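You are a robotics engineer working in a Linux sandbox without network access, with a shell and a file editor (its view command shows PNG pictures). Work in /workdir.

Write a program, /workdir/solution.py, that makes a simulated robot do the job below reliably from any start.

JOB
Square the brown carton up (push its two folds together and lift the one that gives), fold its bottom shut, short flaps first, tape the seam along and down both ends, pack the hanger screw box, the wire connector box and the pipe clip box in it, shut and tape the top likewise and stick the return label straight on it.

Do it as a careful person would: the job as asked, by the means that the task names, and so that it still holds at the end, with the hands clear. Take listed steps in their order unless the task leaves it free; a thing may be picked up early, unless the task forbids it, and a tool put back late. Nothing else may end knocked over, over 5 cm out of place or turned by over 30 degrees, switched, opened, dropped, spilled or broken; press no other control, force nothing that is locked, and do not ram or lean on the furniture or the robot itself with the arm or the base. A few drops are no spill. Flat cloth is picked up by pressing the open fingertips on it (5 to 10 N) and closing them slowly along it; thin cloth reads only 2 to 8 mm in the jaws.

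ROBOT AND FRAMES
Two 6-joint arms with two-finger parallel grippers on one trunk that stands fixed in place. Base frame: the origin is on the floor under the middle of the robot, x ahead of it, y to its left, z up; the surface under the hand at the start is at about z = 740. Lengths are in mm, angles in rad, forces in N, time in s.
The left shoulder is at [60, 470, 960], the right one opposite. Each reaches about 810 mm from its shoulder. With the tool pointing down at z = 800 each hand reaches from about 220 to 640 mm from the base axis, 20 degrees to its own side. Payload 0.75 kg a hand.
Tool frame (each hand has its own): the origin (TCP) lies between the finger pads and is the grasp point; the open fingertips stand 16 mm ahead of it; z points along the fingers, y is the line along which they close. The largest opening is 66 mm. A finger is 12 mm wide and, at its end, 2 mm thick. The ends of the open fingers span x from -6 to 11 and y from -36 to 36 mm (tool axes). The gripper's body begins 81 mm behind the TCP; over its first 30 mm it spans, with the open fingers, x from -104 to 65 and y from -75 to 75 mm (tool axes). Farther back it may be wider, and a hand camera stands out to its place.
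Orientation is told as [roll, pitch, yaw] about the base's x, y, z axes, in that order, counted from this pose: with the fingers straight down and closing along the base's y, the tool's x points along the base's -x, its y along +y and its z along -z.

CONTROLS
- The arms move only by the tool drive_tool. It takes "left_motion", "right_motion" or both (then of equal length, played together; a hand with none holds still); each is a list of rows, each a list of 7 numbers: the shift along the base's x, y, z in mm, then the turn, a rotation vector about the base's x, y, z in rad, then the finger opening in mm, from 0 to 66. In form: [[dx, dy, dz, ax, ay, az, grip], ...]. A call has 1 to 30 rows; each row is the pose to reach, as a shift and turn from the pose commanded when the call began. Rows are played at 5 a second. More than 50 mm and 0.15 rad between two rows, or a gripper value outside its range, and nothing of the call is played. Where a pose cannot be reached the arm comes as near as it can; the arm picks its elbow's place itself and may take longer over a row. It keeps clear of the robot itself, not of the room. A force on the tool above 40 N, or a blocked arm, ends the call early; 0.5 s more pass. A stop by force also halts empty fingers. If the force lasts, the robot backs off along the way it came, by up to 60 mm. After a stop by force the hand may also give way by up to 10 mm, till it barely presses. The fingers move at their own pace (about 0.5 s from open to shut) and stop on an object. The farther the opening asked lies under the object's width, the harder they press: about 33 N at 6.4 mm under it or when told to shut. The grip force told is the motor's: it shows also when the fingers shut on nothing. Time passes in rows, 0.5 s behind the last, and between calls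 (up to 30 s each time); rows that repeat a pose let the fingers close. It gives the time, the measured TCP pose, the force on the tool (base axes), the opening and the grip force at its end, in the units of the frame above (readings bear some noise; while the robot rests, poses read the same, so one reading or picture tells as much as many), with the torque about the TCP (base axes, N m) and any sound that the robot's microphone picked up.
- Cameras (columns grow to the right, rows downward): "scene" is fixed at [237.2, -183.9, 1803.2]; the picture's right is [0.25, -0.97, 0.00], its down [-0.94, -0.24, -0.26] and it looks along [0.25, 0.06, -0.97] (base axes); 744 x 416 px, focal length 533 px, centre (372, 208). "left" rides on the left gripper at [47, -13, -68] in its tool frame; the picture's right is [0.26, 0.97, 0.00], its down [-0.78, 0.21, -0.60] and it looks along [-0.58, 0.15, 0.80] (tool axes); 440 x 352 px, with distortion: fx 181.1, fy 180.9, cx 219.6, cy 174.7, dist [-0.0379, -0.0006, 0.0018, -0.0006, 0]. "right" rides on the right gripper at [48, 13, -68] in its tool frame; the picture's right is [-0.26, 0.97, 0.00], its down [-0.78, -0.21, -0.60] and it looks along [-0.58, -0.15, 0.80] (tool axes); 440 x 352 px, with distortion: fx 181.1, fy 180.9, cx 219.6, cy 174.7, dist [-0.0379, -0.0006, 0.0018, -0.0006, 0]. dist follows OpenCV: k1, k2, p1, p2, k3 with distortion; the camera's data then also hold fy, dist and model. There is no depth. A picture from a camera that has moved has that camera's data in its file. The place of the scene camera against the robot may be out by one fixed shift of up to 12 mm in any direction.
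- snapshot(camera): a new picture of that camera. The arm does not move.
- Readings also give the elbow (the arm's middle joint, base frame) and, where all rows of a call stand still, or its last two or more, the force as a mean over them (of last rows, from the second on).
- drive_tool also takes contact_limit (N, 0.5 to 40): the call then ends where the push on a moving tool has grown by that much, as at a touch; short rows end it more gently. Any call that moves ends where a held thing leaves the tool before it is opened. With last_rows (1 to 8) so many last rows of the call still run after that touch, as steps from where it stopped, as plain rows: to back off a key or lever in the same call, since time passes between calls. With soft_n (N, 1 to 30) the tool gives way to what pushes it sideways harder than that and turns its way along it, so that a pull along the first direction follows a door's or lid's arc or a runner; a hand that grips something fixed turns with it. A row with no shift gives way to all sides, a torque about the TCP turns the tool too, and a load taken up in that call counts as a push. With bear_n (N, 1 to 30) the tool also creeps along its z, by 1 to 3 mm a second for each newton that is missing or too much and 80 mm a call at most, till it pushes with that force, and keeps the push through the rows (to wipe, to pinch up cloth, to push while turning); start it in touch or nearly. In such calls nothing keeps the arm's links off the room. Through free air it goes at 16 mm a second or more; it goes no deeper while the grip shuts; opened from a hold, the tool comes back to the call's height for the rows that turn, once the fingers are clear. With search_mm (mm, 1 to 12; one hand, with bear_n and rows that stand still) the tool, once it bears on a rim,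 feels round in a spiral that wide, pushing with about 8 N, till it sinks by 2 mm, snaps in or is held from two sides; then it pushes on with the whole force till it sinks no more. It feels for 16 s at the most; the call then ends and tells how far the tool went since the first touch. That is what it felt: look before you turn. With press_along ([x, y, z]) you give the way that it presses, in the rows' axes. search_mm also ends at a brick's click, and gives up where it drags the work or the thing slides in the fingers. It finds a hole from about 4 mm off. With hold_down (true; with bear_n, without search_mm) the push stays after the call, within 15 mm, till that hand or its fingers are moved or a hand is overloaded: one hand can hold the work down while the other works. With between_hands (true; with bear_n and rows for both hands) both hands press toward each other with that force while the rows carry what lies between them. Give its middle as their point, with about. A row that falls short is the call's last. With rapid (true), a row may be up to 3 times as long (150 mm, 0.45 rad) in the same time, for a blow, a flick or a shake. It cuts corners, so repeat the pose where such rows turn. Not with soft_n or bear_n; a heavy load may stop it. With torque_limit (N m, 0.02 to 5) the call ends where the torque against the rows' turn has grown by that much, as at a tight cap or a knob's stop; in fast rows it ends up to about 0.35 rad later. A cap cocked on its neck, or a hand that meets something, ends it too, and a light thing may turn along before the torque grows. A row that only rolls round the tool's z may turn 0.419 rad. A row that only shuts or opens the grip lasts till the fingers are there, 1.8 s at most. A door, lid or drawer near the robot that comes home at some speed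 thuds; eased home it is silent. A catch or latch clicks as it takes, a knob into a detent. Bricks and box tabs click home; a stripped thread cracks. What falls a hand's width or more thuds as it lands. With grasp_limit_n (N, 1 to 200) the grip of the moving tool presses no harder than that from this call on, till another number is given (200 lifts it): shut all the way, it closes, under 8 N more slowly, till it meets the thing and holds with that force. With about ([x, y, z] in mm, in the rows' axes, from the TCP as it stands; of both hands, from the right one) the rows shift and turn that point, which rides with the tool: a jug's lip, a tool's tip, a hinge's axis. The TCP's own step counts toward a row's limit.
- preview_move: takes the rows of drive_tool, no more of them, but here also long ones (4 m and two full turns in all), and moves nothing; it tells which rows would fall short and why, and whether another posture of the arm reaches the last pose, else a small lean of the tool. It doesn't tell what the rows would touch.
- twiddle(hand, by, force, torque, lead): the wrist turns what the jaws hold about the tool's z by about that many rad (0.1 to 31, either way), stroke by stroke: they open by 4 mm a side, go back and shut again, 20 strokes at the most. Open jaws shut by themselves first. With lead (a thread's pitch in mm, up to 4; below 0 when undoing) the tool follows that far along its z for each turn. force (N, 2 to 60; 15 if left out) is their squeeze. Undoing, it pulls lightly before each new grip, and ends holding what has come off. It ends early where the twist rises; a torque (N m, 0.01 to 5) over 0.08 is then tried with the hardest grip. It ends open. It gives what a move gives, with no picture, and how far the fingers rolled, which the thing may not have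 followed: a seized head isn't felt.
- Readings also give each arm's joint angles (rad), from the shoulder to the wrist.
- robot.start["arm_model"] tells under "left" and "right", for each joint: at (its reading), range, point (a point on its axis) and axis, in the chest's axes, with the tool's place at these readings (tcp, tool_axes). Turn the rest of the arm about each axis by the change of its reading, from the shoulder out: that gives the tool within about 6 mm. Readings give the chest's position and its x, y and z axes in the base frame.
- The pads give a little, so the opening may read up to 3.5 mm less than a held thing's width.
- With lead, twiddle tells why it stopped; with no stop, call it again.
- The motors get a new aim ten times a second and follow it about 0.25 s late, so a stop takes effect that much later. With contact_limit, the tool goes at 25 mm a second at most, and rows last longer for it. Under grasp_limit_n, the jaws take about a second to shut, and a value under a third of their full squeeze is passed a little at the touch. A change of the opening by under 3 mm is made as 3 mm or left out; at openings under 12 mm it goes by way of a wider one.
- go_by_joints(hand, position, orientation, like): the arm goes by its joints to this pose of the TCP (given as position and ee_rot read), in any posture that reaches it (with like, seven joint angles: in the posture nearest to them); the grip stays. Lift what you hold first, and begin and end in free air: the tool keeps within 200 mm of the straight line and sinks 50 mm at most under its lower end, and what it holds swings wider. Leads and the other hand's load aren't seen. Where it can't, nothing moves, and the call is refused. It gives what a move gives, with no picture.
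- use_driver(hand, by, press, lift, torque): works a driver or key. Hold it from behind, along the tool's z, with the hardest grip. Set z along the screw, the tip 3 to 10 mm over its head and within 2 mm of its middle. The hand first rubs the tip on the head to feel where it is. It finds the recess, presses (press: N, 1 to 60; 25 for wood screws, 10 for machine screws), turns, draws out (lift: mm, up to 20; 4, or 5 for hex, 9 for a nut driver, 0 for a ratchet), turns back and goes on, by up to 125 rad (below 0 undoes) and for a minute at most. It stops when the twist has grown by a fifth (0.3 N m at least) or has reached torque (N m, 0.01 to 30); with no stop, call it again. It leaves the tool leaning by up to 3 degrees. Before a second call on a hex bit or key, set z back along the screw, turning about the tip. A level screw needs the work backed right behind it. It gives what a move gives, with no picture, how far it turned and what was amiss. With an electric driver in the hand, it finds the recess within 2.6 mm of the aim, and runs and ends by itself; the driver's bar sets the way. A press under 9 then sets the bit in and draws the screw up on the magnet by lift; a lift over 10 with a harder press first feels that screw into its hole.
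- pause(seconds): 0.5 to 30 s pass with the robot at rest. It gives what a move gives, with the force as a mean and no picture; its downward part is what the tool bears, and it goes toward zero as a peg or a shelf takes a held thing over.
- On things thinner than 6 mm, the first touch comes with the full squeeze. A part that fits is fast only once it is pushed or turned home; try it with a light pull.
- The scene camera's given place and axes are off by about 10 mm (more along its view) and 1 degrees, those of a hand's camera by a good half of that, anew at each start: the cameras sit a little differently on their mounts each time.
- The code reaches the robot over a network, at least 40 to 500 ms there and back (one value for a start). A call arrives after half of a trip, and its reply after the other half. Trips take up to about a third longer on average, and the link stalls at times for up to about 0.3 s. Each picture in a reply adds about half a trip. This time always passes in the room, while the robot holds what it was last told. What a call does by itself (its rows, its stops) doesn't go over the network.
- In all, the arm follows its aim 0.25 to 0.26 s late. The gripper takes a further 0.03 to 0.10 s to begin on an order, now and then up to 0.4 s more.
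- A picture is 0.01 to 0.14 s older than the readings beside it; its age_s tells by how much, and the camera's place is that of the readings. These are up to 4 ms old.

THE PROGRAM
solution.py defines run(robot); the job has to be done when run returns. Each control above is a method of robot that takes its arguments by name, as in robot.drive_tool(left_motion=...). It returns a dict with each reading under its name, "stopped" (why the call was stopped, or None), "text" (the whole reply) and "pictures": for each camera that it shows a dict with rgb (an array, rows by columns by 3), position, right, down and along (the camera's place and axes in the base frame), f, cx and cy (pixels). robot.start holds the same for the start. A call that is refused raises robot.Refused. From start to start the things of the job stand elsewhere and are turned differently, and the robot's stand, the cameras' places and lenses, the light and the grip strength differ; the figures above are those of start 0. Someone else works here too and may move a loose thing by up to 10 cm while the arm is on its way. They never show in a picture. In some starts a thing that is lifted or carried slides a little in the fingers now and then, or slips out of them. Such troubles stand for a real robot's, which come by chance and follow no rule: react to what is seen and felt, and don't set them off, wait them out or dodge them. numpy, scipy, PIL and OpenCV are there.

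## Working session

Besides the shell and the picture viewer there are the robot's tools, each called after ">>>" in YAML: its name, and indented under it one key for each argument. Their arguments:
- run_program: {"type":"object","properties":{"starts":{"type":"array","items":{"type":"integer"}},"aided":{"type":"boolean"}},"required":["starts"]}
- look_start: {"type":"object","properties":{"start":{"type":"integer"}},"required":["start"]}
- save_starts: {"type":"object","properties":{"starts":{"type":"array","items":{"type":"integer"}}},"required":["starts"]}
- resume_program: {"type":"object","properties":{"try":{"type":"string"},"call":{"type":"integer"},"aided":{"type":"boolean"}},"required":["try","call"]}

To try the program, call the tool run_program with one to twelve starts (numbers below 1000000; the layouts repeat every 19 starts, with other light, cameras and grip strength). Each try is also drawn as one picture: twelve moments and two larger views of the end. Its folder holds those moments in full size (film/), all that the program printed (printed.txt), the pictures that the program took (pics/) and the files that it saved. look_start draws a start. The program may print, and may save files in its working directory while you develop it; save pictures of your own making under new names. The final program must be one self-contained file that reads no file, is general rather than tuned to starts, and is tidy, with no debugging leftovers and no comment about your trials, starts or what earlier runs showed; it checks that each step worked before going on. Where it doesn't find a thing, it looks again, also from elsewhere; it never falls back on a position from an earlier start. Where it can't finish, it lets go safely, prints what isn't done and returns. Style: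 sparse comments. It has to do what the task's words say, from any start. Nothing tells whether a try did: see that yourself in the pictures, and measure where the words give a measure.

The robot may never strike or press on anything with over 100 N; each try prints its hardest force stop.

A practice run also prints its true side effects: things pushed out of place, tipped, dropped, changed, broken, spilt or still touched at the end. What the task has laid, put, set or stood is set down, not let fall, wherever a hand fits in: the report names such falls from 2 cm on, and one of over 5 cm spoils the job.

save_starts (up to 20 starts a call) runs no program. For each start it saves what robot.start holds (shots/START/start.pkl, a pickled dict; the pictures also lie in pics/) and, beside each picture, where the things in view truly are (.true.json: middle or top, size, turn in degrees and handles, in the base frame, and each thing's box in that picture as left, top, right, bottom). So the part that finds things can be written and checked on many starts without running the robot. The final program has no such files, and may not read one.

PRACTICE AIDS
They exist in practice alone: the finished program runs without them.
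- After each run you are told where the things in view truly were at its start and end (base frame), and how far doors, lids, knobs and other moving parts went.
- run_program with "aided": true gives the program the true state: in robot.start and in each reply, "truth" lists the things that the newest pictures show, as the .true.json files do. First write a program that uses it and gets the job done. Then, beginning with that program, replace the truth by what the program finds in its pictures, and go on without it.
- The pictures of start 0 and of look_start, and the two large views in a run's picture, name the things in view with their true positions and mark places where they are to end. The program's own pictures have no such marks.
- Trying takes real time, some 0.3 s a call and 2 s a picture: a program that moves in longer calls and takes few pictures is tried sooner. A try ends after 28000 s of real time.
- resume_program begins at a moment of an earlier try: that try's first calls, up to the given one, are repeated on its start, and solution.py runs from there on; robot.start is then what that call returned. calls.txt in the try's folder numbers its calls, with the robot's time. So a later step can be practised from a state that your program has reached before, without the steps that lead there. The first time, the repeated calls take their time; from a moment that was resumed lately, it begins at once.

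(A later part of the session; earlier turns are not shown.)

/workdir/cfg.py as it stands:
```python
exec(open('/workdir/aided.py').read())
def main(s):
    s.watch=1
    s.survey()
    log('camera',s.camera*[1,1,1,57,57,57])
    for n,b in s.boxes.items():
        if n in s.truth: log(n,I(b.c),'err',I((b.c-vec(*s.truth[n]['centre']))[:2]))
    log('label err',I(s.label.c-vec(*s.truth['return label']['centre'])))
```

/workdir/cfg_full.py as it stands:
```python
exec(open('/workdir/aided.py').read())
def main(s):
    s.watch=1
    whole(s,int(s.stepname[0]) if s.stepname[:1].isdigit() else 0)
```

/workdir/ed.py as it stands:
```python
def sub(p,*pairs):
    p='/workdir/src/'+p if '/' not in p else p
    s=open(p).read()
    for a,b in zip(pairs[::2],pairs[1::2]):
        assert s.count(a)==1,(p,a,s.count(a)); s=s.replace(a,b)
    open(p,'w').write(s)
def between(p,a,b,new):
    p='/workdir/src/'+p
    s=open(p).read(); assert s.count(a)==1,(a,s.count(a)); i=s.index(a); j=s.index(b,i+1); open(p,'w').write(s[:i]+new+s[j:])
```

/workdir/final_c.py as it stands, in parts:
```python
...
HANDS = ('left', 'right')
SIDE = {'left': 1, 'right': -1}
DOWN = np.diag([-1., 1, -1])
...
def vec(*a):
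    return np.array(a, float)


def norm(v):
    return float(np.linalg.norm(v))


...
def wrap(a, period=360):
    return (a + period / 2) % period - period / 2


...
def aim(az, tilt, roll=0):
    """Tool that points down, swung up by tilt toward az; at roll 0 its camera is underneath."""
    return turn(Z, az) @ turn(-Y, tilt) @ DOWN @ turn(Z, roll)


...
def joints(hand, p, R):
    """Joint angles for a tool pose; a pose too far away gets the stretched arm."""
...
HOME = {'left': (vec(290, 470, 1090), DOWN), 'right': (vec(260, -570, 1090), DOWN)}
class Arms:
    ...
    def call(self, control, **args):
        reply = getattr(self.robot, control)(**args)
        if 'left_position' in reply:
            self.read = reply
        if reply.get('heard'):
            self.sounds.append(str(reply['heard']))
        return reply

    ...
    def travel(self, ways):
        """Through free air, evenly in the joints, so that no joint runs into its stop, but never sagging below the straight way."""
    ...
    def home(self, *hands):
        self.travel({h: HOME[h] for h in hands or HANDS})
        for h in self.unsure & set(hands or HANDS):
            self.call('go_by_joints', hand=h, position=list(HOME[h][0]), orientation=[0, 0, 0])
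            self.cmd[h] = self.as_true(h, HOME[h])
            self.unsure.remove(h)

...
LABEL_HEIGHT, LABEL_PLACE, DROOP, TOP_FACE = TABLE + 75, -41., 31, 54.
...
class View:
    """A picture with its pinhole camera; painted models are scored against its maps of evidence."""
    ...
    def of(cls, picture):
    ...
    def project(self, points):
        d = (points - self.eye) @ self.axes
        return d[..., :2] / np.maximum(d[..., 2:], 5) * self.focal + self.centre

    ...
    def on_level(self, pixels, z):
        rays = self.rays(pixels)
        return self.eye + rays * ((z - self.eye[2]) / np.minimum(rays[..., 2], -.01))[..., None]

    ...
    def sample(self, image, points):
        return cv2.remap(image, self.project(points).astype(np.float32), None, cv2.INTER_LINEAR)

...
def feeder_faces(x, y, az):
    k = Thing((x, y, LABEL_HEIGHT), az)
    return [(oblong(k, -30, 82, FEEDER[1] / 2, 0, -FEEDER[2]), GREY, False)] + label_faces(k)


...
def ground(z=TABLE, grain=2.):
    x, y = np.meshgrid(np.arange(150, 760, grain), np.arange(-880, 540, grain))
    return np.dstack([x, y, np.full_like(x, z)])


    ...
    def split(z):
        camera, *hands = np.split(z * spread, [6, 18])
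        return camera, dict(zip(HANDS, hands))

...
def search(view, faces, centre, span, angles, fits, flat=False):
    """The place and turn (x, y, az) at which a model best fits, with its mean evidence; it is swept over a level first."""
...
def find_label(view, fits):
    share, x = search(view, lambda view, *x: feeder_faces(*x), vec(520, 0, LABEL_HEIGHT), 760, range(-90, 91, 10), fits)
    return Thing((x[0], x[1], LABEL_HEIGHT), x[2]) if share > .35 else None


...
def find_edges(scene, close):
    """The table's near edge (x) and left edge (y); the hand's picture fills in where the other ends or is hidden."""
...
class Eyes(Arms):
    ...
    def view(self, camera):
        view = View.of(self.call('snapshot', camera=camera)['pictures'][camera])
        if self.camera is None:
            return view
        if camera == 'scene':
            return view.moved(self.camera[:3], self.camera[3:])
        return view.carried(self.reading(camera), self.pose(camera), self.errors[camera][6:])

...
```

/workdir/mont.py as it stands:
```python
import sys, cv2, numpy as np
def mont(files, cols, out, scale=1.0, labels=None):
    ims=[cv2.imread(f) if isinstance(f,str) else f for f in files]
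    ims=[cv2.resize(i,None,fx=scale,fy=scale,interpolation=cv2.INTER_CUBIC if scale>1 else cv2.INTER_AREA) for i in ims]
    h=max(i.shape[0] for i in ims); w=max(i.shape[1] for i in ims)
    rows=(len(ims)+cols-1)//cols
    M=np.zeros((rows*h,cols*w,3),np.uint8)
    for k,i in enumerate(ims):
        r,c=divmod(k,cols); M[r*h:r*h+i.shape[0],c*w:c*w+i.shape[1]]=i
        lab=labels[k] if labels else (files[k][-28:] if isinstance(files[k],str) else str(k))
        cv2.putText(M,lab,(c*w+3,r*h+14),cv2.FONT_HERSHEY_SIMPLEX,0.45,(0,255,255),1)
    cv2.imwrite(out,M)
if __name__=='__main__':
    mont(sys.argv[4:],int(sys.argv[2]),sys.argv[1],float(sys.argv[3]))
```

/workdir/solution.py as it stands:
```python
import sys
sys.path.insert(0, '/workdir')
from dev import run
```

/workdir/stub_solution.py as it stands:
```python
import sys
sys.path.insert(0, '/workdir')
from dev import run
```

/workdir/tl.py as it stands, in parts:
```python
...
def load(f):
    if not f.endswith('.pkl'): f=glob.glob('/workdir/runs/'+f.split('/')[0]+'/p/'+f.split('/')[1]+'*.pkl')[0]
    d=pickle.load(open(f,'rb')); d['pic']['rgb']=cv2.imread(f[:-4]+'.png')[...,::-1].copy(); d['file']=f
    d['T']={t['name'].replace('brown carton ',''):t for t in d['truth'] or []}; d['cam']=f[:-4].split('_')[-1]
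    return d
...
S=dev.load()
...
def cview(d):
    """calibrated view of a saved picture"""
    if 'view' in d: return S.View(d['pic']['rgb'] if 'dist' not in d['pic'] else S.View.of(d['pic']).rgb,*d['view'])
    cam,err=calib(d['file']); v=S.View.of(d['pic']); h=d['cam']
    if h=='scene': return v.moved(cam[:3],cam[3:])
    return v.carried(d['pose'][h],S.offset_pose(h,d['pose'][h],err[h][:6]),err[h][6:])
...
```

```bash
cd /workdir; sed -n '50,152p;199,255p;385,470p' src/c_core.py
```

```text
    return best


class View:
    """A picture with its pinhole camera; painted models are scored against its maps of evidence."""

    def __init__(self, rgb, eye, axes, focal, centre):
        self.rgb, self.eye, self.axes, self.focal, self.centre = rgb, eye, axes, focal, centre
        self.shape = rgb.shape[:2]

    @classmethod
    def of(cls, picture):
        rgb, focal = picture['rgb'], vec(picture['f'], picture.get('fy', picture['f']))
        centre = vec(picture['cx'], picture['cy'])
        if 'dist' in picture:
            lens = np.array([[focal[0], 0, centre[0]], [0, focal[1], centre[1]], [0, 0, 1]])
            rgb = cv2.undistort(np.ascontiguousarray(rgb), lens, vec(*picture['dist']))
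        u, _, vt = np.linalg.svd(np.array([picture[key] for key in ('right', 'down', 'along')], float).T)
        return cls(rgb, vec(*picture['position']), u @ vt, focal, centre)

    def blank(self):
        return View(np.zeros_like(self.rgb), self.eye, self.axes, self.focal, self.centre)

    def moved(self, shift, swing=np.zeros(3)):
        return View(self.rgb, self.eye + shift, rotation(swing) @ self.axes, self.focal, self.centre)

    def carried(self, old, new, slip):
        """A hand's camera, taken from one tool pose to another, with the error of its mount."""
        eye, axes = old[1].T @ (self.eye - old[0]) + slip[:3], rotation(slip[3:]) @ old[1].T @ self.axes
        return View(self.rgb, new[0] + new[1] @ eye, new[1] @ axes, self.focal, self.centre)

    def project(self, points):
        d = (points - self.eye) @ self.axes
        return d[..., :2] / np.maximum(d[..., 2:], 5) * self.focal + self.centre

    def rays(self, pixels):
        d = (pixels - self.centre) / self.focal
        return np.concatenate([d, np.ones_like(d[..., :1])], -1) @ self.axes.T

    def on_level(self, pixels, z):
        rays = self.rays(pixels)
        return self.eye + rays * ((z - self.eye[2]) / np.minimum(rays[..., 2], -.01))[..., None]

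    def facing(self, point, span, grain):
        """The picture as if turned to a point: span mm wide there, at grain mm a pixel."""
        along, n = unit(point - self.eye), int(span / grain)
        right = unit(np.cross(self.axes[:, 1], along))
        view = View(np.zeros((n, n)), self.eye, np.stack([right, np.cross(along, right), along], 1),
                    vec(1, 1) * norm(point - self.eye) / grain, vec(n, n) / 2)
        source = self.project(self.eye + 100 * view.rays(view.pixels())).astype(np.float32)
        view.rgb = cv2.remap(self.rgb, source, None, cv2.INTER_CUBIC)
        return view

    def from_above(self, point, span, grain):
        """The level through a point as if seen from straight above."""
        n = int(span / grain)
        view = View(np.zeros((n, n)), point + 1e5 * Z, np.diag([1., -1, -1]), vec(1, 1) * 1e5 / grain, vec(n, n) / 2)
        view.rgb = self.sample(self.rgb, view.on_level(view.pixels(), point[2]))
        return view

    def sample(self, image, points):
        return cv2.remap(image, self.project(points).astype(np.float32), None, cv2.INTER_LINEAR)

    def pixels(self):
        return np.indices(self.shape)[::-1].transpose(1, 2, 0).astype(float)

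    def tones(self, sigma=.8):
        """Logarithms of brightness, of red over green and of green over blue."""
        r, g, b = np.log(blur(self.rgb.astype(np.float32), sigma) + 8).transpose(2, 0, 1)
        return np.array([(r + g + b) / 3, r - g, g - b])

    def weigh(self, regions, edges):
        self.maps = np.zeros((EDGES + 8, *self.shape), np.float32)
        self.maps[1:1 + len(regions)], self.maps[EDGES:] = regions, edges
        self.index = np.arange(self.maps[0].size).reshape(self.shape)

    def paint(self, faces):
        """Faces are (corners, map, outlined), farthest first; two corners make a line, many a convex body."""
        canvas = np.zeros(self.shape, np.uint8)
        pixels, at = np.rint(16 * self.project(np.concatenate([face[0] for face in faces]))).astype(np.int32), 0
        for corners, code, outlined in faces:
            ring, at = pixels[at:at + len(corners)], at + len(corners)
            if len(ring) > 4:
                ring = cv2.convexHull(ring)[:, 0]
            if len(ring) > 2:
                cv2.fillConvexPoly(canvas, ring, int(code), 8, 4)
            if outlined:
                ring = ring.tolist()
                for a, b in zip(ring, ring[1:] + ring[:1]):
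                    cv2.line(canvas, a, b, EDGES + round(math.atan2(b[1] - a[1], b[0] - a[0]) * 8 / math.pi) % 8, 1, 8, 4)
        return canvas

    def score(self, faces):
        canvas = self.paint(faces)
        x, y, w, h = cv2.boundingRect(canvas)
        part = np.s_[y:y + h, x:x + w]
        return float(self.maps.take(canvas[part] * np.int32(self.index.size) + self.index[part]).sum())

    def share(self, faces):
        """The mean evidence over the painted pixels."""
        return self.score(faces) / max(np.count_nonzero(self.paint(faces)), 50)


def carton_view(view, empty, point, span=520):
    """Evidence for card: steep faces are dark, level ones smooth, and all hide the wood's grain; the grey robot says nothing."""
    view = view.facing(point, span, 2.)
    tones, old = view.tones(), empty.facing(point, span, 2.).tones()
    known = cv2.erode(np.float32(old[0] > 2.5), disc(4))
    light, warm, wood = tones[0], tones[1] + tones[2], bare_wood(tones)
    light, warm = light - np.median(light[wood]), warm / np.median(warm[wood])
    brown = ramp(warm, .3, .7) / 2 + .5
    ripple, grain = (np.clip(t - blur(t, 2), -.05, .05) for t in (tones[0], old[0]))
    rough = cv2.erode(cv2.blur(abs(ripple), (7, 7)), disc(5)) / np.median(abs(ripple[wood]))
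    change = blur(np.linalg.norm(tones - old, axis=0), 1)
    same = known * np.maximum(np.clip(blur(ripple * grain, 2.5) / (blur(grain * grain, 2.5) + 6e-5), 0, 1),
                              ramp(change, .06, .025) / 2 + .5)
    lit = np.minimum(ramp(light, -1., -.5), .3 * ramp(rough, 1., .4) + .2 * known)
    dark = np.minimum(.5 * ramp(light, -.2, -.55), ramp(warm, .7, 1.2) + .3)
    regions = [brown * evidence * (1 - same) - same for evidence in (lit, dark, np.maximum(np.maximum(lit, dark), 0) * .7 - .03)]
    regions.append(np.clip(-2.5 * regions[0], -1, .3))
    contrast = steps(tones)
    contrast = np.where(known > 0, np.minimum(contrast, steps(tones - old)), contrast)
    view.weigh(regions, 7 * edge_maps(contrast, .035) * cv2.dilate(brown, disc(1)) * (.5 + known / 2))
    return view


def paint_view(view):
    """Evidence for the paints of the small things; glare and the grey robot say nothing against a colour."""
    tones = view.tones()
    light, red, yellow = tones
    light, neutral = light - np.percentile(light, 85), ramp(abs(red) + abs(yellow), .28, .12)
    tints = [ramp(-red, -.02, .16), ramp(-yellow, -.04, .16), np.minimum(ramp(red, .18, .45), ramp(yellow, .1, .3)),
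             np.minimum(ramp(red, .25, .5), ramp(yellow, .4, .2)), np.minimum(ramp(yellow, .4, .65), ramp(red, .1, .3))]
    white = np.minimum(neutral, ramp(light, -.5, -.15))
    pale = np.minimum(ramp(abs(red) + abs(yellow), .42, .18), ramp(light, -1.6, -.6))
    shades = [np.maximum(white, -.3), .5 * pale, -.8 * np.maximum(white, 0), np.minimum(neutral, ramp(light, -.25, -.55))]
    view.weigh(shades + [tint * (1 - neutral) / 2 * (light > -2.1) for tint in tints], 4 * edge_maps(steps(tones), .08))
    return view


def oblong(k, e0, e1, half, *heights):
    return np.array([(e, f, z) for z in heights for e, f in ((e0, -half), (e1, -half), (e1, half), (e0, half))]) @ k.axes + k.c


def box_faces(name, floor, x, y, az):
    (length, width, height), k = BOXES[name], Thing((x, y, floor), az)
    return [(oblong(k, -length / 2 - 6, length / 2 + 6, width / 2 + 6, height), AROUND, False),
            (oblong(k, -length / 2, length / 2, width / 2, height), TINTS[name], True),
            (oblong(k, 6 - length / 2, length / 2 - 6, width / 2 - 6, height), PALE, True)]


def label_faces(k):
    return [(oblong(k, -LABEL[0] / 2, LABEL[0] / 2, LABEL[1] / 2, 0), WHITE, True)]


def feeder_faces(x, y, az):
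    k = Thing((x, y, LABEL_HEIGHT), az)
    return [(oblong(k, -30, 82, FEEDER[1] / 2, 0, -FEEDER[2]), GREY, False)] + label_faces(k)


def surprise(x, expected, spread):
    """A bounded price for straying from what is expected, so that clear evidence still wins."""
    return 220 * np.sum(1 - 1 / (1 + ((x - expected) / spread) ** 2))


def fit_lying(scene, empty, guess, wide):
    view = carton_view(scene, empty, vec(guess[0], guess[1] - 60, TABLE + 60), 720)

    def score(x):
        return view.score(lying_faces(view, *x)) - 5 * surprise(x[3], guess[3], 8)

    seeds = [(guess, (6, 6, 2, 3))]
    if wide:
        for turns, angles in (range(-75, 76, 15), [1]), ((-15, 0, 15), (25, 50, 70, 90)):
            places = [guess * (1, 1, 1, 0) + step for step in itertools.product(range(-100, 101, 50), range(-120, 121, 40), turns, angles)]
            seeds += [(seed, (20, 20, 6, 8)) for seed in sorted(places, key=score)[-2:]]
    best, x = max((maximise(score, *seed, 12, 28) for seed in seeds), key=lambda fit: fit[0])
    return maximise(score, np.r_[x[:3], max(x[3], 0)], (2, 2, .7, 2), 6, 20)


def fit_standing(scene, empty, height, guess, free):
    """Place, turn, shear and flap angles; only the free flaps may be far from their guess."""
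    view = carton_view(scene, empty, vec(guess[0], guess[1], height), 560)
    gap = bool({'front', 'back'} & set(free) and min(guess[4:6]) > 60)
    free = [4 + FLAPS.index(flap) for flap in free]
    # A long flap that is half open looks much like a shut one, so it has to show clearly.
    likely, doubt = (90, 2) if gap else (guess[free], 1)
    stiff = np.array([0, 0, 0, 40 if height == ON_BOTTOM else 2.5] + [1.5 * (i not in free) for i in range(4, 8)])

    def score(x):
        return (view.score(standing_faces(view, height, *x, gap=gap)) - stiff @ (x - guess) ** 2 - doubt * surprise(x[free], likely, 15)
                - surprise(x[:3], guess[:3], (25, 25, 8)))

    def flaps(x):
        for i in free[::-1]:
            x = max((np.r_[x[:i], angle, x[i + 1:]] for angle in range(-42, 115, 6)), key=score)
        return x

    places = [guess + np.r_[shift, np.zeros(5)] for shift in itertools.product(*[range(-100, 101, 25)] * 2, (-20, -10, 0, 10, 20))]
    fits = []
    for seed in [guess, flaps(guess)] + sorted(places, key=score)[-2:]:
        x = maximise(score, seed, (12, 12, 4, 1, 2, 2, 2, 2), 7, 24)[1]
        fits.append(maximise(score, flaps(x), (3, 3, 1.5, 1, 4, 4, 4, 4), 7, 24))
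    return maximise(score, flaps(max(fits, key=lambda fit: fit[0])[1]), (2, 2, 1, 1, 3, 3, 3, 3), 8, 28)


def search(view, faces, centre, span, angles, fits, flat=False):
    """The place and turn (x, y, az) at which a model best fits, with its mean evidence; it is swept over a level first."""
    plan = paint_view(view.from_above(centre, span, 1.5 if flat else 3.))
    points, seeds = plan.on_level(plan.pixels(), centre[2]), []
    allowed, middle = fits(points), np.rint(plan.centre).astype(int)
    for az in angles:
        canvas = plan.paint(faces(plan, *centre[:2], az))
        x, y, w, h = cv2.boundingRect(canvas)
        fit = sum(cv2.filter2D(plan.maps[code], -1, np.float32(canvas[y:y + h, x:x + w] == code), anchor=tuple(middle - (x, y)),
                               borderType=cv2.BORDER_CONSTANT) for code in range(1, EDGES + 8 * flat) if code in canvas)
        seeds.append((*points.reshape(-1, 3)[np.where(allowed, fit, -1e6).argmax(), :2], az))
    view = plan if flat else paint_view(view)

    def score(x):
        return view.score(faces(view, *x))

    x = max((maximise(score, seed, (4, 4, 4), 8, 20) for seed in sorted(seeds, key=score)[-4:]), key=lambda fit: fit[0])[1]
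    log('   share', '%.2f' % view.share(faces(view, *x)), x)
    return view.share(faces(view, *x)), x


def find_box(view, name, centre, span, fits):
    floor, size = centre[2], BOXES[name]
    share, x = search(view, lambda view, *x: box_faces(name, floor, *x), centre + size[2] * Z, span, range(0, 180, 6), fits, True)
    return share, Thing((x[0], x[1], floor), x[2], size)


def find_label(view, fits):
    share, x = search(view, lambda view, *x: feeder_faces(*x), vec(520, 0, LABEL_HEIGHT), 760, range(-90, 91, 10), fits)
    return Thing((x[0], x[1], LABEL_HEIGHT), x[2]) if share > .35 else None


def find_stuck_label(view, k):
    """The label on the carton's top, in the carton's frame."""
    top = k.c[2] + TOP_FACE
    share, x = search(view, lambda view, x, y, az: label_faces(Thing((x, y, top), az)), level(k.c, top), 400,
                      k.az + np.arange(-30, 31, 6), lambda p: np.all(abs(k.local(p)[..., :2] - (0, LABEL_PLACE)) < (70, 30), -1), True)
    return Thing(k.local(vec(x[0], x[1], top)), wrap(x[2] - k.az, 180)) if share > .45 else None
```

```bash
cd /workdir; grep -v "^#\|share" runs/134_start84/log.txt | cut -c1-150 | awk 'NR<=150' ; sed -n '/def travel/,/def home/p' src/a_base.py
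```

```text
== 0 clear the table @call 0 pics 0 clock 0 real 0 cpu 0
calibrated 268 395 [7, 19, 18, 10, 4, 25, 43, 58, 71, 39, 12, 89] [-0.3  0.7  0.5  1.   0.2  0.7 -0.4  0.5  0.5  0.3  0.6  1.   1.8  0.2 -0.7 -0.3  0.
  edges (326,348) carton (446,-313,744) 101 label (523,-19,815) -9 gun (523,-716,740) 24 ['(374,156)', '(440,7)', '(385,-131)']
room 141.9 141.9
Trouble: the pipe clip box could not be picked up.

  edges (326,348) carton (445,-312,744) 102 label (525,-19,815) -7 gun (524,-717,740) 24 ['(516,289)', '(549,200)', '(364,1)']
room 138.9 138.9
Trouble: the pipe clip box could not be picked up.

  edges (326,348) carton (446,-313,744) 101 label (524,-19,815) -10 gun (523,-717,740) 24 ['(516,290)', '(402,288)', '(366,3)']
room 140.8 140.8
Trouble: the pipe clip box could not be picked up.

  edges (326,348) carton (445,-312,744) 102 label (524,-19,815) -10 gun (524,-717,740) 24 ['(516,289)', '(397,288)', '(364,1)']
room 142.4 142.4
Trouble: the pipe clip box could not be picked up.

  edges (326,348) carton (445,-313,744) 102 label (524,-19,815) -10 gun (523,-717,740) 24 ['(516,289)', '(399,289)', '(366,3)']
room 142.5 142.5
Trouble: the pipe clip box could not be picked up.

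  edges (326,348) carton (447,-313,744) 101 label (526,-19,815) -9 gun (523,-717,740) 24 ['(516,289)', '(399,290)', '(365,-0)']
room 140.5 140.5
Trouble: the pipe clip box could not be picked up.

GAVE UP
== end @call 874 pics 267 clock 2618 real 2516 cpu 523
    def travel(self, ways):
        """Through free air, evenly in the joints, so that no joint runs into its stop, but never sagging below the straight way."""
        paths = {}
        for h, way in ways.items():
            paths[h], a = [], joints(h, *self.cmd[h])
            wrist = vec(*self.read[h + '_joint angles'][4:]) * (-SIDE[h], 1, -SIDE[h])
            a[3:] = wrist + min((wrap(q - wrist, 2 * np.pi) for q in (a[3:], a[3:] * (1, -1, 1) + (np.pi, 0, np.pi))), key=norm)
            for goal in way if isinstance(way, list) else [way]:
                b = joints(h, *within_reach(h, *goal))
                fine = [tool_pose(h, a + t * (b - a)) for t in np.linspace(0, 1, 13)]
                n = max(row_count(u, v, 44 / 12, .135 / 12) for u, v in zip(fine, fine[1:]))
                for t in np.arange(1, n + 1) / n:
                    p, R = tool_pose(h, a + t * (b - a))
                    paths[h].append(within_reach(h, level(p, max(p[2], (1 - t) * fine[0][0][2] + t * fine[-1][0][2])), R, 600))
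                a = b
        if not self.go(paths, step=49, swing=.148):
            raise Failed('an arm was stopped on its way')

    def home(self, *hands):
```

```bash
cd /workdir; cat > /tmp/t5.py <<'E'
from tl import *
ims=[]
for s in (1034,21,84):
    sc=cview(load(f'156_start{s}/0021')); h=cview(load(f'156_start{s}/0023'))
    pts=S.ground()
    for v in sc,h: ims.append(np.ascontiguousarray(v.sample(v.rgb,pts)[300:,:,::-1]))
    print(s,S.find_edges(sc,h),S.find_edges(h,h))
mont(ims,6,'/workdir/v/a.png',1.0)
E
PYTHONPATH=.:$PYTHONPATH python3 /tmp/t5.py
```

```text
1034 (np.float64(336.0), np.float64(538.0)) (np.float64(328.0), np.float64(352.0))
21 (np.float64(224.0), np.float64(444.0)) (np.float64(312.0), np.float64(452.0))
84 (np.float64(328.0), np.float64(348.0)) (np.float64(330.0), np.float64(356.0))
```

>>> save_starts:
  starts: [220,221,222,223,224,225,226,227,228,229,230,231,232,233,234,235,236,237,238,239]

```text
shots/220: start.pkl, pics/000_scene.true.json, pics/000_right.true.json, pics/000_left.true.json
shots/221: start.pkl, pics/000_scene.true.json, pics/000_right.true.json, pics/000_left.true.json
shots/222: start.pkl, pics/000_scene.true.json, pics/000_right.true.json, pics/000_left.true.json
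shots/223: start.pkl, pics/000_scene.true.json, pics/000_right.true.json, pics/000_left.true.json
shots/224: start.pkl, pics/000_scene.true.json, pics/000_right.true.json, pics/000_left.true.json
shots/225: start.pkl, pics/000_scene.true.json, pics/000_right.true.json, pics/000_left.true.json
shots/226: start.pkl, pics/000_scene.true.json, pics/000_right.true.json, pics/000_left.true.json
shots/227: start.pkl, pics/000_scene.true.json, pics/000_right.true.json, pics/000_left.true.json
shots/228: start.pkl, pics/000_scene.true.json, pics/000_right.true.json, pics/000_left.true.json
shots/229: start.pkl, pics/000_scene.true.json, pics/000_right.true.json, pics/000_left.true.json
shots/230: start.pkl, pics/000_scene.true.json, pics/000_right.true.json, pics/000_left.true.json
shots/231: start.pkl, pics/000_scene.true.json, pics/000_right.true.json, pics/000_left.true.json
shots/232: start.pkl, pics/000_scene.true.json, pics/000_right.true.json, pics/000_left.true.json
shots/233: start.pkl, pics/000_scene.true.json, pics/000_right.true.json, pics/000_left.true.json
shots/234: start.pkl, pics/000_scene.true.json, pics/000_right.true.json, pics/000_left.true.json
shots/235: start.pkl, pics/000_scene.true.json, pics/000_right.true.json, pics/000_left.true.json
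shots/236: start.pkl, pics/000_scene.true.json, pics/000_right.true.json, pics/000_left.true.json
shots/237: start.pkl, pics/000_scene.true.json, pics/000_right.true.json, pics/000_left.true.json
shots/238: start.pkl, pics/000_scene.true.json, pics/000_right.true.json, pics/000_left.true.json
shots/239: start.pkl, pics/000_scene.true.json, pics/000_right.true.json, pics/000_left.true.json
```

View /workdir/v/a.png

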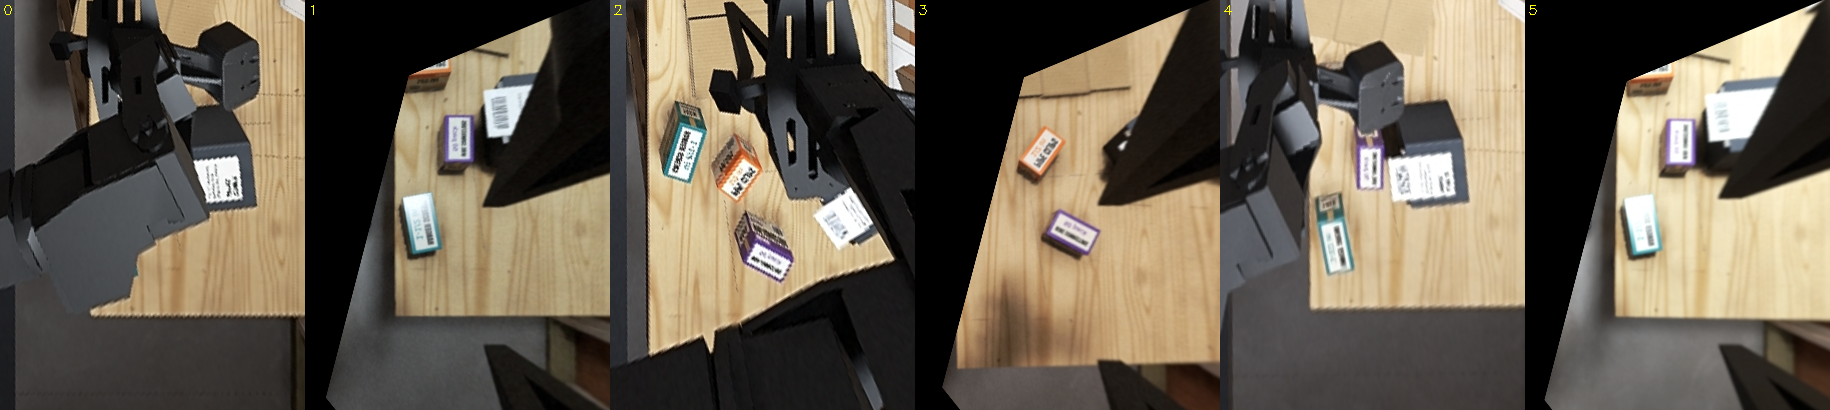

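```bash
cd /workdir; python3 - <<'E'
import glob,json,numpy as np
for s in range(220,240):
    J=json.load(open(f'/workdir/shots/{s}/pics/000_scene.json'))
    if J['along'][2]>-.92: print(s,s%19,np.round(J['position']),np.round(J['along'],2))
E
grep -n "'scene'" src/d_steps.py; sed -n '/^def taped/,/^def find_edges/p' src/c_core.py
```

```text
221 12 [ 292. -542. 1726.] [ 0.17  0.36 -0.92]
222 13 [ -17. -423. 2076.] [ 0.33  0.26 -0.91]
223 14 [  84. -503. 2068.] [ 0.26  0.3  -0.92]
868:        self.see_held_gun(hand, hand, 'scene', *cameras)
904:                self.see_held_gun(hand, 'scene')
945:                self.see_held_gun(hand, 'scene')
995:            self.see_held_gun(giver, 'right', 'scene')
1093:        label = find_label(self.view('scene'), self.on_table)
1127:            if held is None and find_label(self.view('scene'), self.on_table):
def taped(scene, close, k, side):
    """Whether tape runs from the seam's middle down one end: it changes the top's colour and reddens the wall."""
    points = np.array([[k.at(side * e, f, TOP_FACE) for f in (-42, -38, -34, -15, -11, -7, 7, 11, 15, 34, 38, 42)] for e in range(0, 116, 10)])
    change = np.zeros(len(points))
    for view in scene, close:
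        tones = view.sample(view.tones(1.2).transpose(1, 2, 0).copy(), points)
        left, on, right = np.median(tones[:, :3], 1), np.median(tones[:, 3:9], 1), np.median(tones[:, 9:], 1)
        seen = np.min([np.linalg.norm((on - beside) * (.5, 1, 1), axis=1) for beside in (left, right)], 0)
        change = np.maximum(change, (tones[..., 0].min(1) > 3) * seen)
    points = np.array([[k.at(side * (LENGTH / 2 + CARD), f, TOP_FACE - down) for f in range(-46, 46)] for down in range(9, 41)])
    bands = close.sample(close.rgb, points).reshape(4, 8, -1, 3)
    left, on, right = (np.log(bands[:, :, a:b].mean((1, 2)) + 2) @ (1, -1, 0) for a, b in ((0, 14), (31, 61), (78, 92)))
    log('   tape', side, np.rint(100 * change).astype(int), np.rint(100 * (on - np.maximum(left, right))).astype(int))
    bare = np.r_[change < .09, on - np.maximum(left, right) < .04]
    return not np.any(bare[1:] & bare[:-1]) and not bare[len(change)]


def find_edges(scene, close):
```

```bash
cd /workdir; sed -n '1085,1205p' src/d_steps.py; sed -n '130,150p' src/a_base.py; sed -n '/^def joints/,/^def tool_pose/p' src/a_base.py; python3 - <<'E'
import pickle
s=pickle.load(open('/workdir/shots/200/start.pkl','rb'))
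print([j['range'] for j in s['arm_model']['right']['joints']] if 'joints' in s['arm_model']['right'] else s['arm_model']['right'])
E
```

```text
    # ---- the label

    def take_label(self, hand, skew, roll):
        self.jaws[hand] = 30
        p, R = label_grip(self.label, skew, roll, 40)
        self.travel({hand: [(p + 140 * Z, R), (p + 12 * Z, R)]})
        self.settle({hand: (p, R)}, 2, 3)
        label = find_label(self.view('scene'), self.on_table)
        if not label or norm(label.c - self.label.c) > 12:
            raise Failed('the label was moved')
        p, R = label_grip(label, skew, roll)
        self.shift(hand, p - self.pose(hand)[0], step=8)
        self.settle({hand: (p, R)}, 2.5, 1)
        self.grip(hand, 0)
        p, R = self.cmd[hand]
        self.go({hand: [(p - 30 * label.e + 20 * Z, R), (p - 40 * label.e + 125 * Z, R)]}, step=12)
        self.label_hold = hand, turn(Z, -label.az) @ R

    def lay_label(self, hand, grasp):
        """Lower the label's free end on the carton, where the other hand pins it, and slip the fingers out."""
        k, s, other = self.carton, SIDE[hand], HANDS[hand == 'left']
        az, off = k.az + 90 + 90 * s, np.zeros(3)
        R = turn(Z, az) @ grasp

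        def tips(e, up):
            return within_reach(hand, *tip_at(k.at(s * (e + nearer), LABEL_PLACE, TOP_FACE + up) - off, R))

        # The hand's body has to clear the carton's end, and the arm has to reach.
        clear = round(abs(wrap(azimuth(R[:, 2]) - az)) * .75)
        nearer = next((e for e in range(clear, 45, 5) if stretch(hand, *tip_at(k.at(s * (25 + e), LABEL_PLACE, TOP_FACE + 78), R)) < 594), 45)
        log('nearer', nearer)
        self.travel({hand: tips(25, 100)})
        seen = self.glance(False)
        if norm(seen.c - k.c) > 10 or abs(seen.az - k.az) > 3:
            k, az, R = seen, az + seen.az - k.az, turn(Z, seen.az - k.az) @ R
            self.go({hand: tips(25, 100)})
        self.carton = k
        for _ in range(3):
            self.settle({hand: tips(25, 78)}, 2.5)
            self.lab('hover')
            held = self.see_held_label(hand, az)
            if held is None and find_label(self.view('scene'), self.on_table):
                self.label_hold = None
                raise Failed('the fingers missed the label')
            if held is None:
                break
            off = held[1] * heading(az - 90)
            if abs(held[2]) < 2.5:
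                break
            R = turn(Z, -held[2]) @ R
            self.go({hand: (self.cmd[hand][0] + tips(25, 78)[0] - self.pose(hand)[0], turn(Z, -held[2]) @ self.cmd[hand][1])})
        for e, up in (26, 45), (34, 25), (40, 10):
            self.shift(hand, tips(e, up)[0] - self.pose(hand)[0], step=8)
            self.lab(up)
        self.jaws[other] = 40
        p, Q = tip_at(k.at(k.local(self.tip(hand))[0] - s * 45, LABEL_PLACE, TOP_FACE), aim(k.az + 90 - 90 * s, 35))
        self.travel({other: (p + 90 * Z - s * 40 * k.e, Q)})
        self.land(other, p + 14 * Z, Q)
        self.press(other, 8, hold_down=True)
        self.lab('pressed')
        self.grip(hand, 14)
        self.label_hold, self.label_laid = None, True
        self.shift(hand, -45 * R[:, 2], step=6)
        self.lab('drawn')
        self.shift(hand, 100 * Z + s * 50 * k.e)
        self.sync(other)
        self.shift(other, 90 * Z)
        self.home()

    def dab_label(self, label):
        """Press the label on all over; wiping would drag the carton along."""
        k = self.carton
        hand = 'right' if k.c[1] < 80 else 'left'
        self.jaws[hand] = 50
        R = aim(k.az + 90 + 90 * SIDE[hand], 30)
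        spots = [tip_at(k.at(*label.at(SIDE[hand] * e)), R)[0] for e in (44, 22, 0, -22, -44)]
        self.travel({hand: (spots[0] + 70 * Z, R)})
        self.land(hand, spots[0] + 20 * Z, R)
        for p in spots:
            self.shift(hand, level(p - self.pose(hand)[0], 0), step=12)
            self.press(hand, 7, tries=3)
            self.lab('dab')
            self.sync(hand)
            self.shift(hand, 28 * Z, step=14)
        self.withdraw(**{hand: 80 * Z})

    def stick_label(self):
        k = self.see_standing()
        if not (self.label_hold or self.label_laid and self.see_stuck_label()):
            self.see_label()
            self.home()
            _, hand, skew, roll, place = plan_label(self.label, self.obstacles(), self.edges, k)
            log(hand, skew, roll, place.c, place.az)
            # The fingers cannot draw the heavy carton toward the robot, so only a miss to the side is made good.
            for _ in range(2):
                if abs(place.c[1] - k.c[1]) > 20 or place.c[0] > k.c[0] + 20:
                    k = self.slide(place)
            self.mark('take')
            self.take_label(hand, skew, roll)
            self.mark('lay')
            self.glance(False)
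        if self.label_hold:
            self.lay_label(*self.label_hold)
        label = self.see_stuck_label()
        if not label:
            raise Failed('the label is not on the carton')
        self.dab_label(label)
        label = self.see_stuck_label()
        if not label:
            raise Failed('the label came off')
        log('label at', label.c, label.az)
        self.lab('end')
        if abs(label.az) > 8:
            print(f'The label is {abs(label.az):.0f} degrees askew.')

    def steps(self):
        return [('clear the table', self.clear_table), ('square the carton up', self.stand_up), ('shut and tape its bottom', self.seal),
                ('turn it over', self.turn_over), ('open its top', self.spread_flap),
                *[(f'pack the {name}', self.pack_box, name) for name in PACKING],
                ('shut and tape its top', self.seal), ('stick the label on', self.stick_label)]
    return a[0] + t * (b[0] - a[0]), rotation(t * rotvec(b[1] @ a[1].T)) @ a[1]


def row_count(a, b, step, swing):
    return max(1, int(np.ceil(max(norm(b[0] - a[0]) / step, norm(rotvec(b[1] @ a[1].T)) / swing))))


# ---------------------------------------------------------------- moving

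HOME = {'left': (vec(290, 470, 1090), DOWN), 'right': (vec(260, -570, 1090), DOWN)}


class Arms:
    """Keeps track of the commanded poses and turns poses into rows; the joints' offsets are allowed for."""

    def __init__(self, robot):
        self.robot, self.read = robot, robot.start
        self.errors = {h: np.zeros(12) for h in HANDS}
        self.cmd = {h: self.pose(h) for h in HANDS}
        self.jaws = {h: 66. for h in HANDS}
        self.sounds, self.unsure, self.stopped = [], set(), None
def joints(hand, p, R):
    """Joint angles for a tool pose; a pose too far away gets the stretched arm."""
    w = p - WRIST * R[:, 2] - SHOULDER[hand]
    d = np.clip(norm(w), 30, UPPER + FORE - .01)
    waist, rise = np.arctan2(w[1], w[0]), np.arctan2(norm(w[:2]), w[2])
    upper = rise - np.arccos((d * d + UPPER ** 2 - FORE ** 2) / (2 * d * UPPER)) - CRANK
    fore = rise + np.arccos((d * d + FORE ** 2 - UPPER ** 2) / (2 * d * FORE))
    M = (rotation(Z * waist) @ rotation(Y * fore)).T @ R
    return vec(waist, upper, fore - upper, np.arctan2(M[1, 2], M[0, 2]),
               np.arccos(np.clip(M[2, 2], -1, 1)), np.arctan2(M[2, 1], -M[2, 0]))


def tool_pose(hand, q):
{'at': [0.42359, 0.14556, 0.0, 1.44251, 0.00297, 1.5694, 0.42097], 'range': [[-3.05433, 3.05433], [-1.81514, 1.22173], [0.0, 0.0], [0.03491, 3.10669], [-3.05433, 3.05433], [-1.8326, 2.19911], [-3.05433, 3.05433]], 'point': [[60.0, -470.0, -48.1], [60.0, -470.0, 0.0], [60.0, -470.0, 0.0], [153.4, -427.9, 288.2], [335.7, -345.7, 284.7], [426.8, -304.6, 283.0], [425.2, -305.0, 178.3]], 'axis': [[0.0, 0.0, 1.0], [-0.4111, 0.9116, 0.0], [0.0, 0.0, 0.0], [-0.4111, 0.9116, 0.0], [0.9115, 0.411, -0.0173], [-0.411, 0.9116, 0.003], [-0.0158, -0.0038, -0.9999]], 'slides': [False, False, False, False, False, False, False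], 'tcp': [423.7, -305.3, 83.3], 'tool_axes': [[-0.9999, -0.0018, 0.015], [-0.0018, 1.0, -0.0038], [-0.015, -0.0038, -0.9999]]}
```

```bash
cd /workdir; grep -n "see_standing\|glance\|see_lying\|see_box\|expect_" src/d_steps.py | cut -c1-170
```

```text
107:            if not self.see_box(hand, name):
204:        self.see_boxes(name)
256:        self.expect_lying(k, 25)
267:            self.see_lying(False)
305:    def expect_lying(self, k, tolerance):
306:        if norm(self.see_lying(False).c - k.c) > tolerance:
319:        self.expect_lying(k, 12)
372:            k = self.see_lying()
476:            k = self.see_standing(hidden=True)
498:        self.see_standing()
502:            k, place = self.see_standing(), self.place_for(ON_BOTTOM)
504:        self.see_standing()
511:        return self.see_standing()
519:        k = self.see_standing(*free)
560:        self.see_standing(*done)
629:        if abs(self.see_standing('front', 'back', hidden=True).local(self.tip('left'))[1]) > 24:
647:            self.glance()
709:        self.see_standing('back')
728:        k = self.see_standing(hidden=True)
1064:            self.see_standing(hidden=True)
1076:            self.see_standing(hidden=True)
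1118:        seen = self.glance(False)
1173:        k = self.see_standing()
1186:            self.glance(False)
```

```bash
cd /workdir; cat > /tmp/e1.py <<'E'
from ed import *
sub('src/c_core.py','''def find_label(view, fits):
    share, x = search(view, lambda view, *x: feeder_faces(*x), vec(520, 0, LABEL_HEIGHT), 760, range(-90, 91, 10), fits)
''','''def find_label(view, fits):
    def faces(_, *x):
        return [(view.on_level(view.project(corners), LABEL_HEIGHT), *rest) for corners, *rest in feeder_faces(*x)]

    share, x = search(view, faces, vec(520, 0, LABEL_HEIGHT), 760, range(-90, 91, 10), fits)
''')
sub('src/a_base.py','''HOME = {'left': (vec(290, 470, 1090), DOWN), 'right': (vec(260, -570, 1090), DOWN)}
''','''HOME = {'left': (vec(290, 470, 1090), DOWN), 'right': (vec(260, -570, 1090), DOWN)}
ASIDE = {h: (vec(130, SIDE[h] * 700, 1070), aim(SIDE[h] * 45, 0)) for h in HANDS}
''')
sub('src/c_eyes.py','''        view = View.of(self.call('snapshot', camera=camera)['pictures'][camera])
        if self.camera is None:
''','''        """A calibrated picture; a resting arm swings out of the way of a scene camera that looks from its side."""
        hiding = [h for h in HANDS if camera == 'scene' and SIDE[h] * self.robot.start['pictures'][camera]['position'][1] > 620
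                  and norm(self.cmd[h][0] - HOME[h][0]) < 50]
        for h in hiding:
            self.travel({h: ASIDE[h]})
        view = View.of(self.call('snapshot', camera=camera)['pictures'][camera])
        for h in hiding:
            self.home(h)
        if self.camera is None:
''')
E
PYTHONPATH=.:$PYTHONPATH python3 /tmp/e1.py; sed -n '/^def aim/,/^def [a-z]/p' src/a_base.py; grep -n "^SIDE\|^DOWN\|^HANDS" src/a_base.py; cat > /tmp/t6.py <<'E'
from tl import *
import re,sys,dev,importlib.util
S.log=lambda *a:None
spec=importlib.util.spec_from_file_location('old','/workdir/final_c.py'); O=importlib.util.module_from_spec(spec); spec.loader.exec_module(O)
fits=lambda p:(p[...,0]>250)&(p[...,0]<S.FAR_LIMIT)&(p[...,1]<350)
fs=[f'/workdir/runs/156_start{s}/p/0025_scene.pkl' for s in (1034,21,84)]
best={}
for f in sorted(glob.glob('/workdir/runs/1[2-5]*/p/0025_scene.pkl'),key=os.path.getmtime): best[int(re.search(r'start(\d+)',f)[1])]=f
fs+=[best[s] for s in sorted(best) if s not in (1034,21,84)][::2]
for f in fs:
    d=load(f)
    if 'return label' not in d['T'] or 'view' not in d: continue
    t=d['T']['return label']; v=cview(d); out=[]
    for M in O,S:
        l=M.find_label(M.View(v.rgb,v.eye,v.axes,v.focal,v.centre),fits)
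        out.append('none' if l is None else '%4.0f %4.0f %4.0f'%(*(l.c-t['centre'])[:2],S.wrap(l.az-t['yaw']-90)))
    print(f.split('/')[3],' | '.join(out),flush=True)
E
PYTHONPATH=.:$PYTHONPATH timeout 200 python3 /tmp/t6.py
```

```text
def aim(az, tilt, roll=0):
    """Tool that points down, swung up by tilt toward az; at roll 0 its camera is underneath."""
    return turn(Z, az) @ turn(-Y, tilt) @ DOWN @ turn(Z, roll)


def tip_at(p, R):
10:HANDS = ('left', 'right')
11:SIDE = {'left': 1, 'right': -1}
12:DOWN = np.diag([-1., 1, -1])
156_start1034   14  -15   84 | -302   82  -48
156_start21   -1  -41  -35 |   -4  -40  -38
156_start84   -5   -9   -3 |   -5   -8   -1
144_start0    9   -4   -1 |    8   -3    0
143_start2    2  -13   -2 |    2  -13   -1
144_start5   -4   -3   -1 |   -4   -3   -1
144_start10    5    4    0 |    5    4    3
128_start60    1   -2   -1 |    1   -2   -1
128_start62 -367 -327   84 | -367 -327   84
128_start64 -322  533  -39 | -317  533  -44
128_start66    9    5    1 |    9    5    1
128_start72    2    5    1 |    2    5    1
128_start75   -5    4    1 |   -5    4    1
134_start77   -2   -1    0 |   -2   -1    1
134_start79   -1    1   -1 |   -2    1   -0
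134_start81   -6   -4   -1 |   -6   -4   -1
134_start83   -5   -2   -2 |   -5   -1    1
134_start86    6    5   -0 |    5    4    2
135_start88   -5    2   -0 |   -5    3   -2
135_start90   -3   -5   -2 |   -4   -6   -2
135_start92    3    6    2 |    3    6    2
135_start94   -1    5    2 |   -1    5    2
135_start96   -2   -2    2 |   -2   -2    2
135_start98   -1   -2   -2 |   -2   -2   -2
139_start100   -4    0   -1 |   -4   -0   -1
139_start102   -4    1   -0 |   -3    0   -0
139_start104    6    4    1 |    7    5    1
139_start106    8    5    1 |    8    5    1
139_start108   -1   -1   -2 |   -1   -1   -2
139_start110    0    3   -0 |    0    3   -0
142_start112    6    3    0 |    5    4    1
142_start114    9   -4    0 |    9   -4    0
153_start116    3  -13   -0 |    3  -13   -1
142_start121   -5   -0    2 |   -5   -0   -1
142_start1002   -5   -4   -1 |   -5   -4   -1
142_start1005    5    3    0 |    5    3    0
147_start1020   -1   -4   -3 |   -0   -3   -1
```

```bash
cd /workdir; cp cfg_full.py cfg.py; cp stub_solution.py solution.py; python3 - <<'E'
import dev,numpy as np
S=dev.load()
for h in S.HANDS: print(np.round(S.joints(h,*S.ASIDE[h]),2),np.round(S.joints(h,*S.HOME[h]),2))
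E
sed -n 15,32p src/c_eyes.py
```

```text
[ 1.3 -0.4  1.9  0.   1.6  0.5] [ 0.  -0.4  1.9  0.   1.7  0. ]
[-1.3 -0.4  1.9  0.   1.6 -0.5] [-0.5 -0.4  1.9  0.   1.7 -0.5]
        self.boxes, self.flaps, self.wall_angle, self.skew = {}, dict.fromkeys(FLAPS, 0), 2, 0

    def view(self, camera):
        """A calibrated picture; a resting arm swings out of the way of a scene camera that looks from its side."""
        hiding = [h for h in HANDS if camera == 'scene' and SIDE[h] * self.robot.start['pictures'][camera]['position'][1] > 620
                  and norm(self.cmd[h][0] - HOME[h][0]) < 50]
        for h in hiding:
            self.travel({h: ASIDE[h]})
        view = View.of(self.call('snapshot', camera=camera)['pictures'][camera])
        for h in hiding:
            self.home(h)
        if self.camera is None:
            return view
        if camera == 'scene':
            return view.moved(self.camera[:3], self.camera[3:])
        return view.carried(self.reading(camera), self.pose(camera), self.errors[camera][6:])

    def calibrate(self):
```

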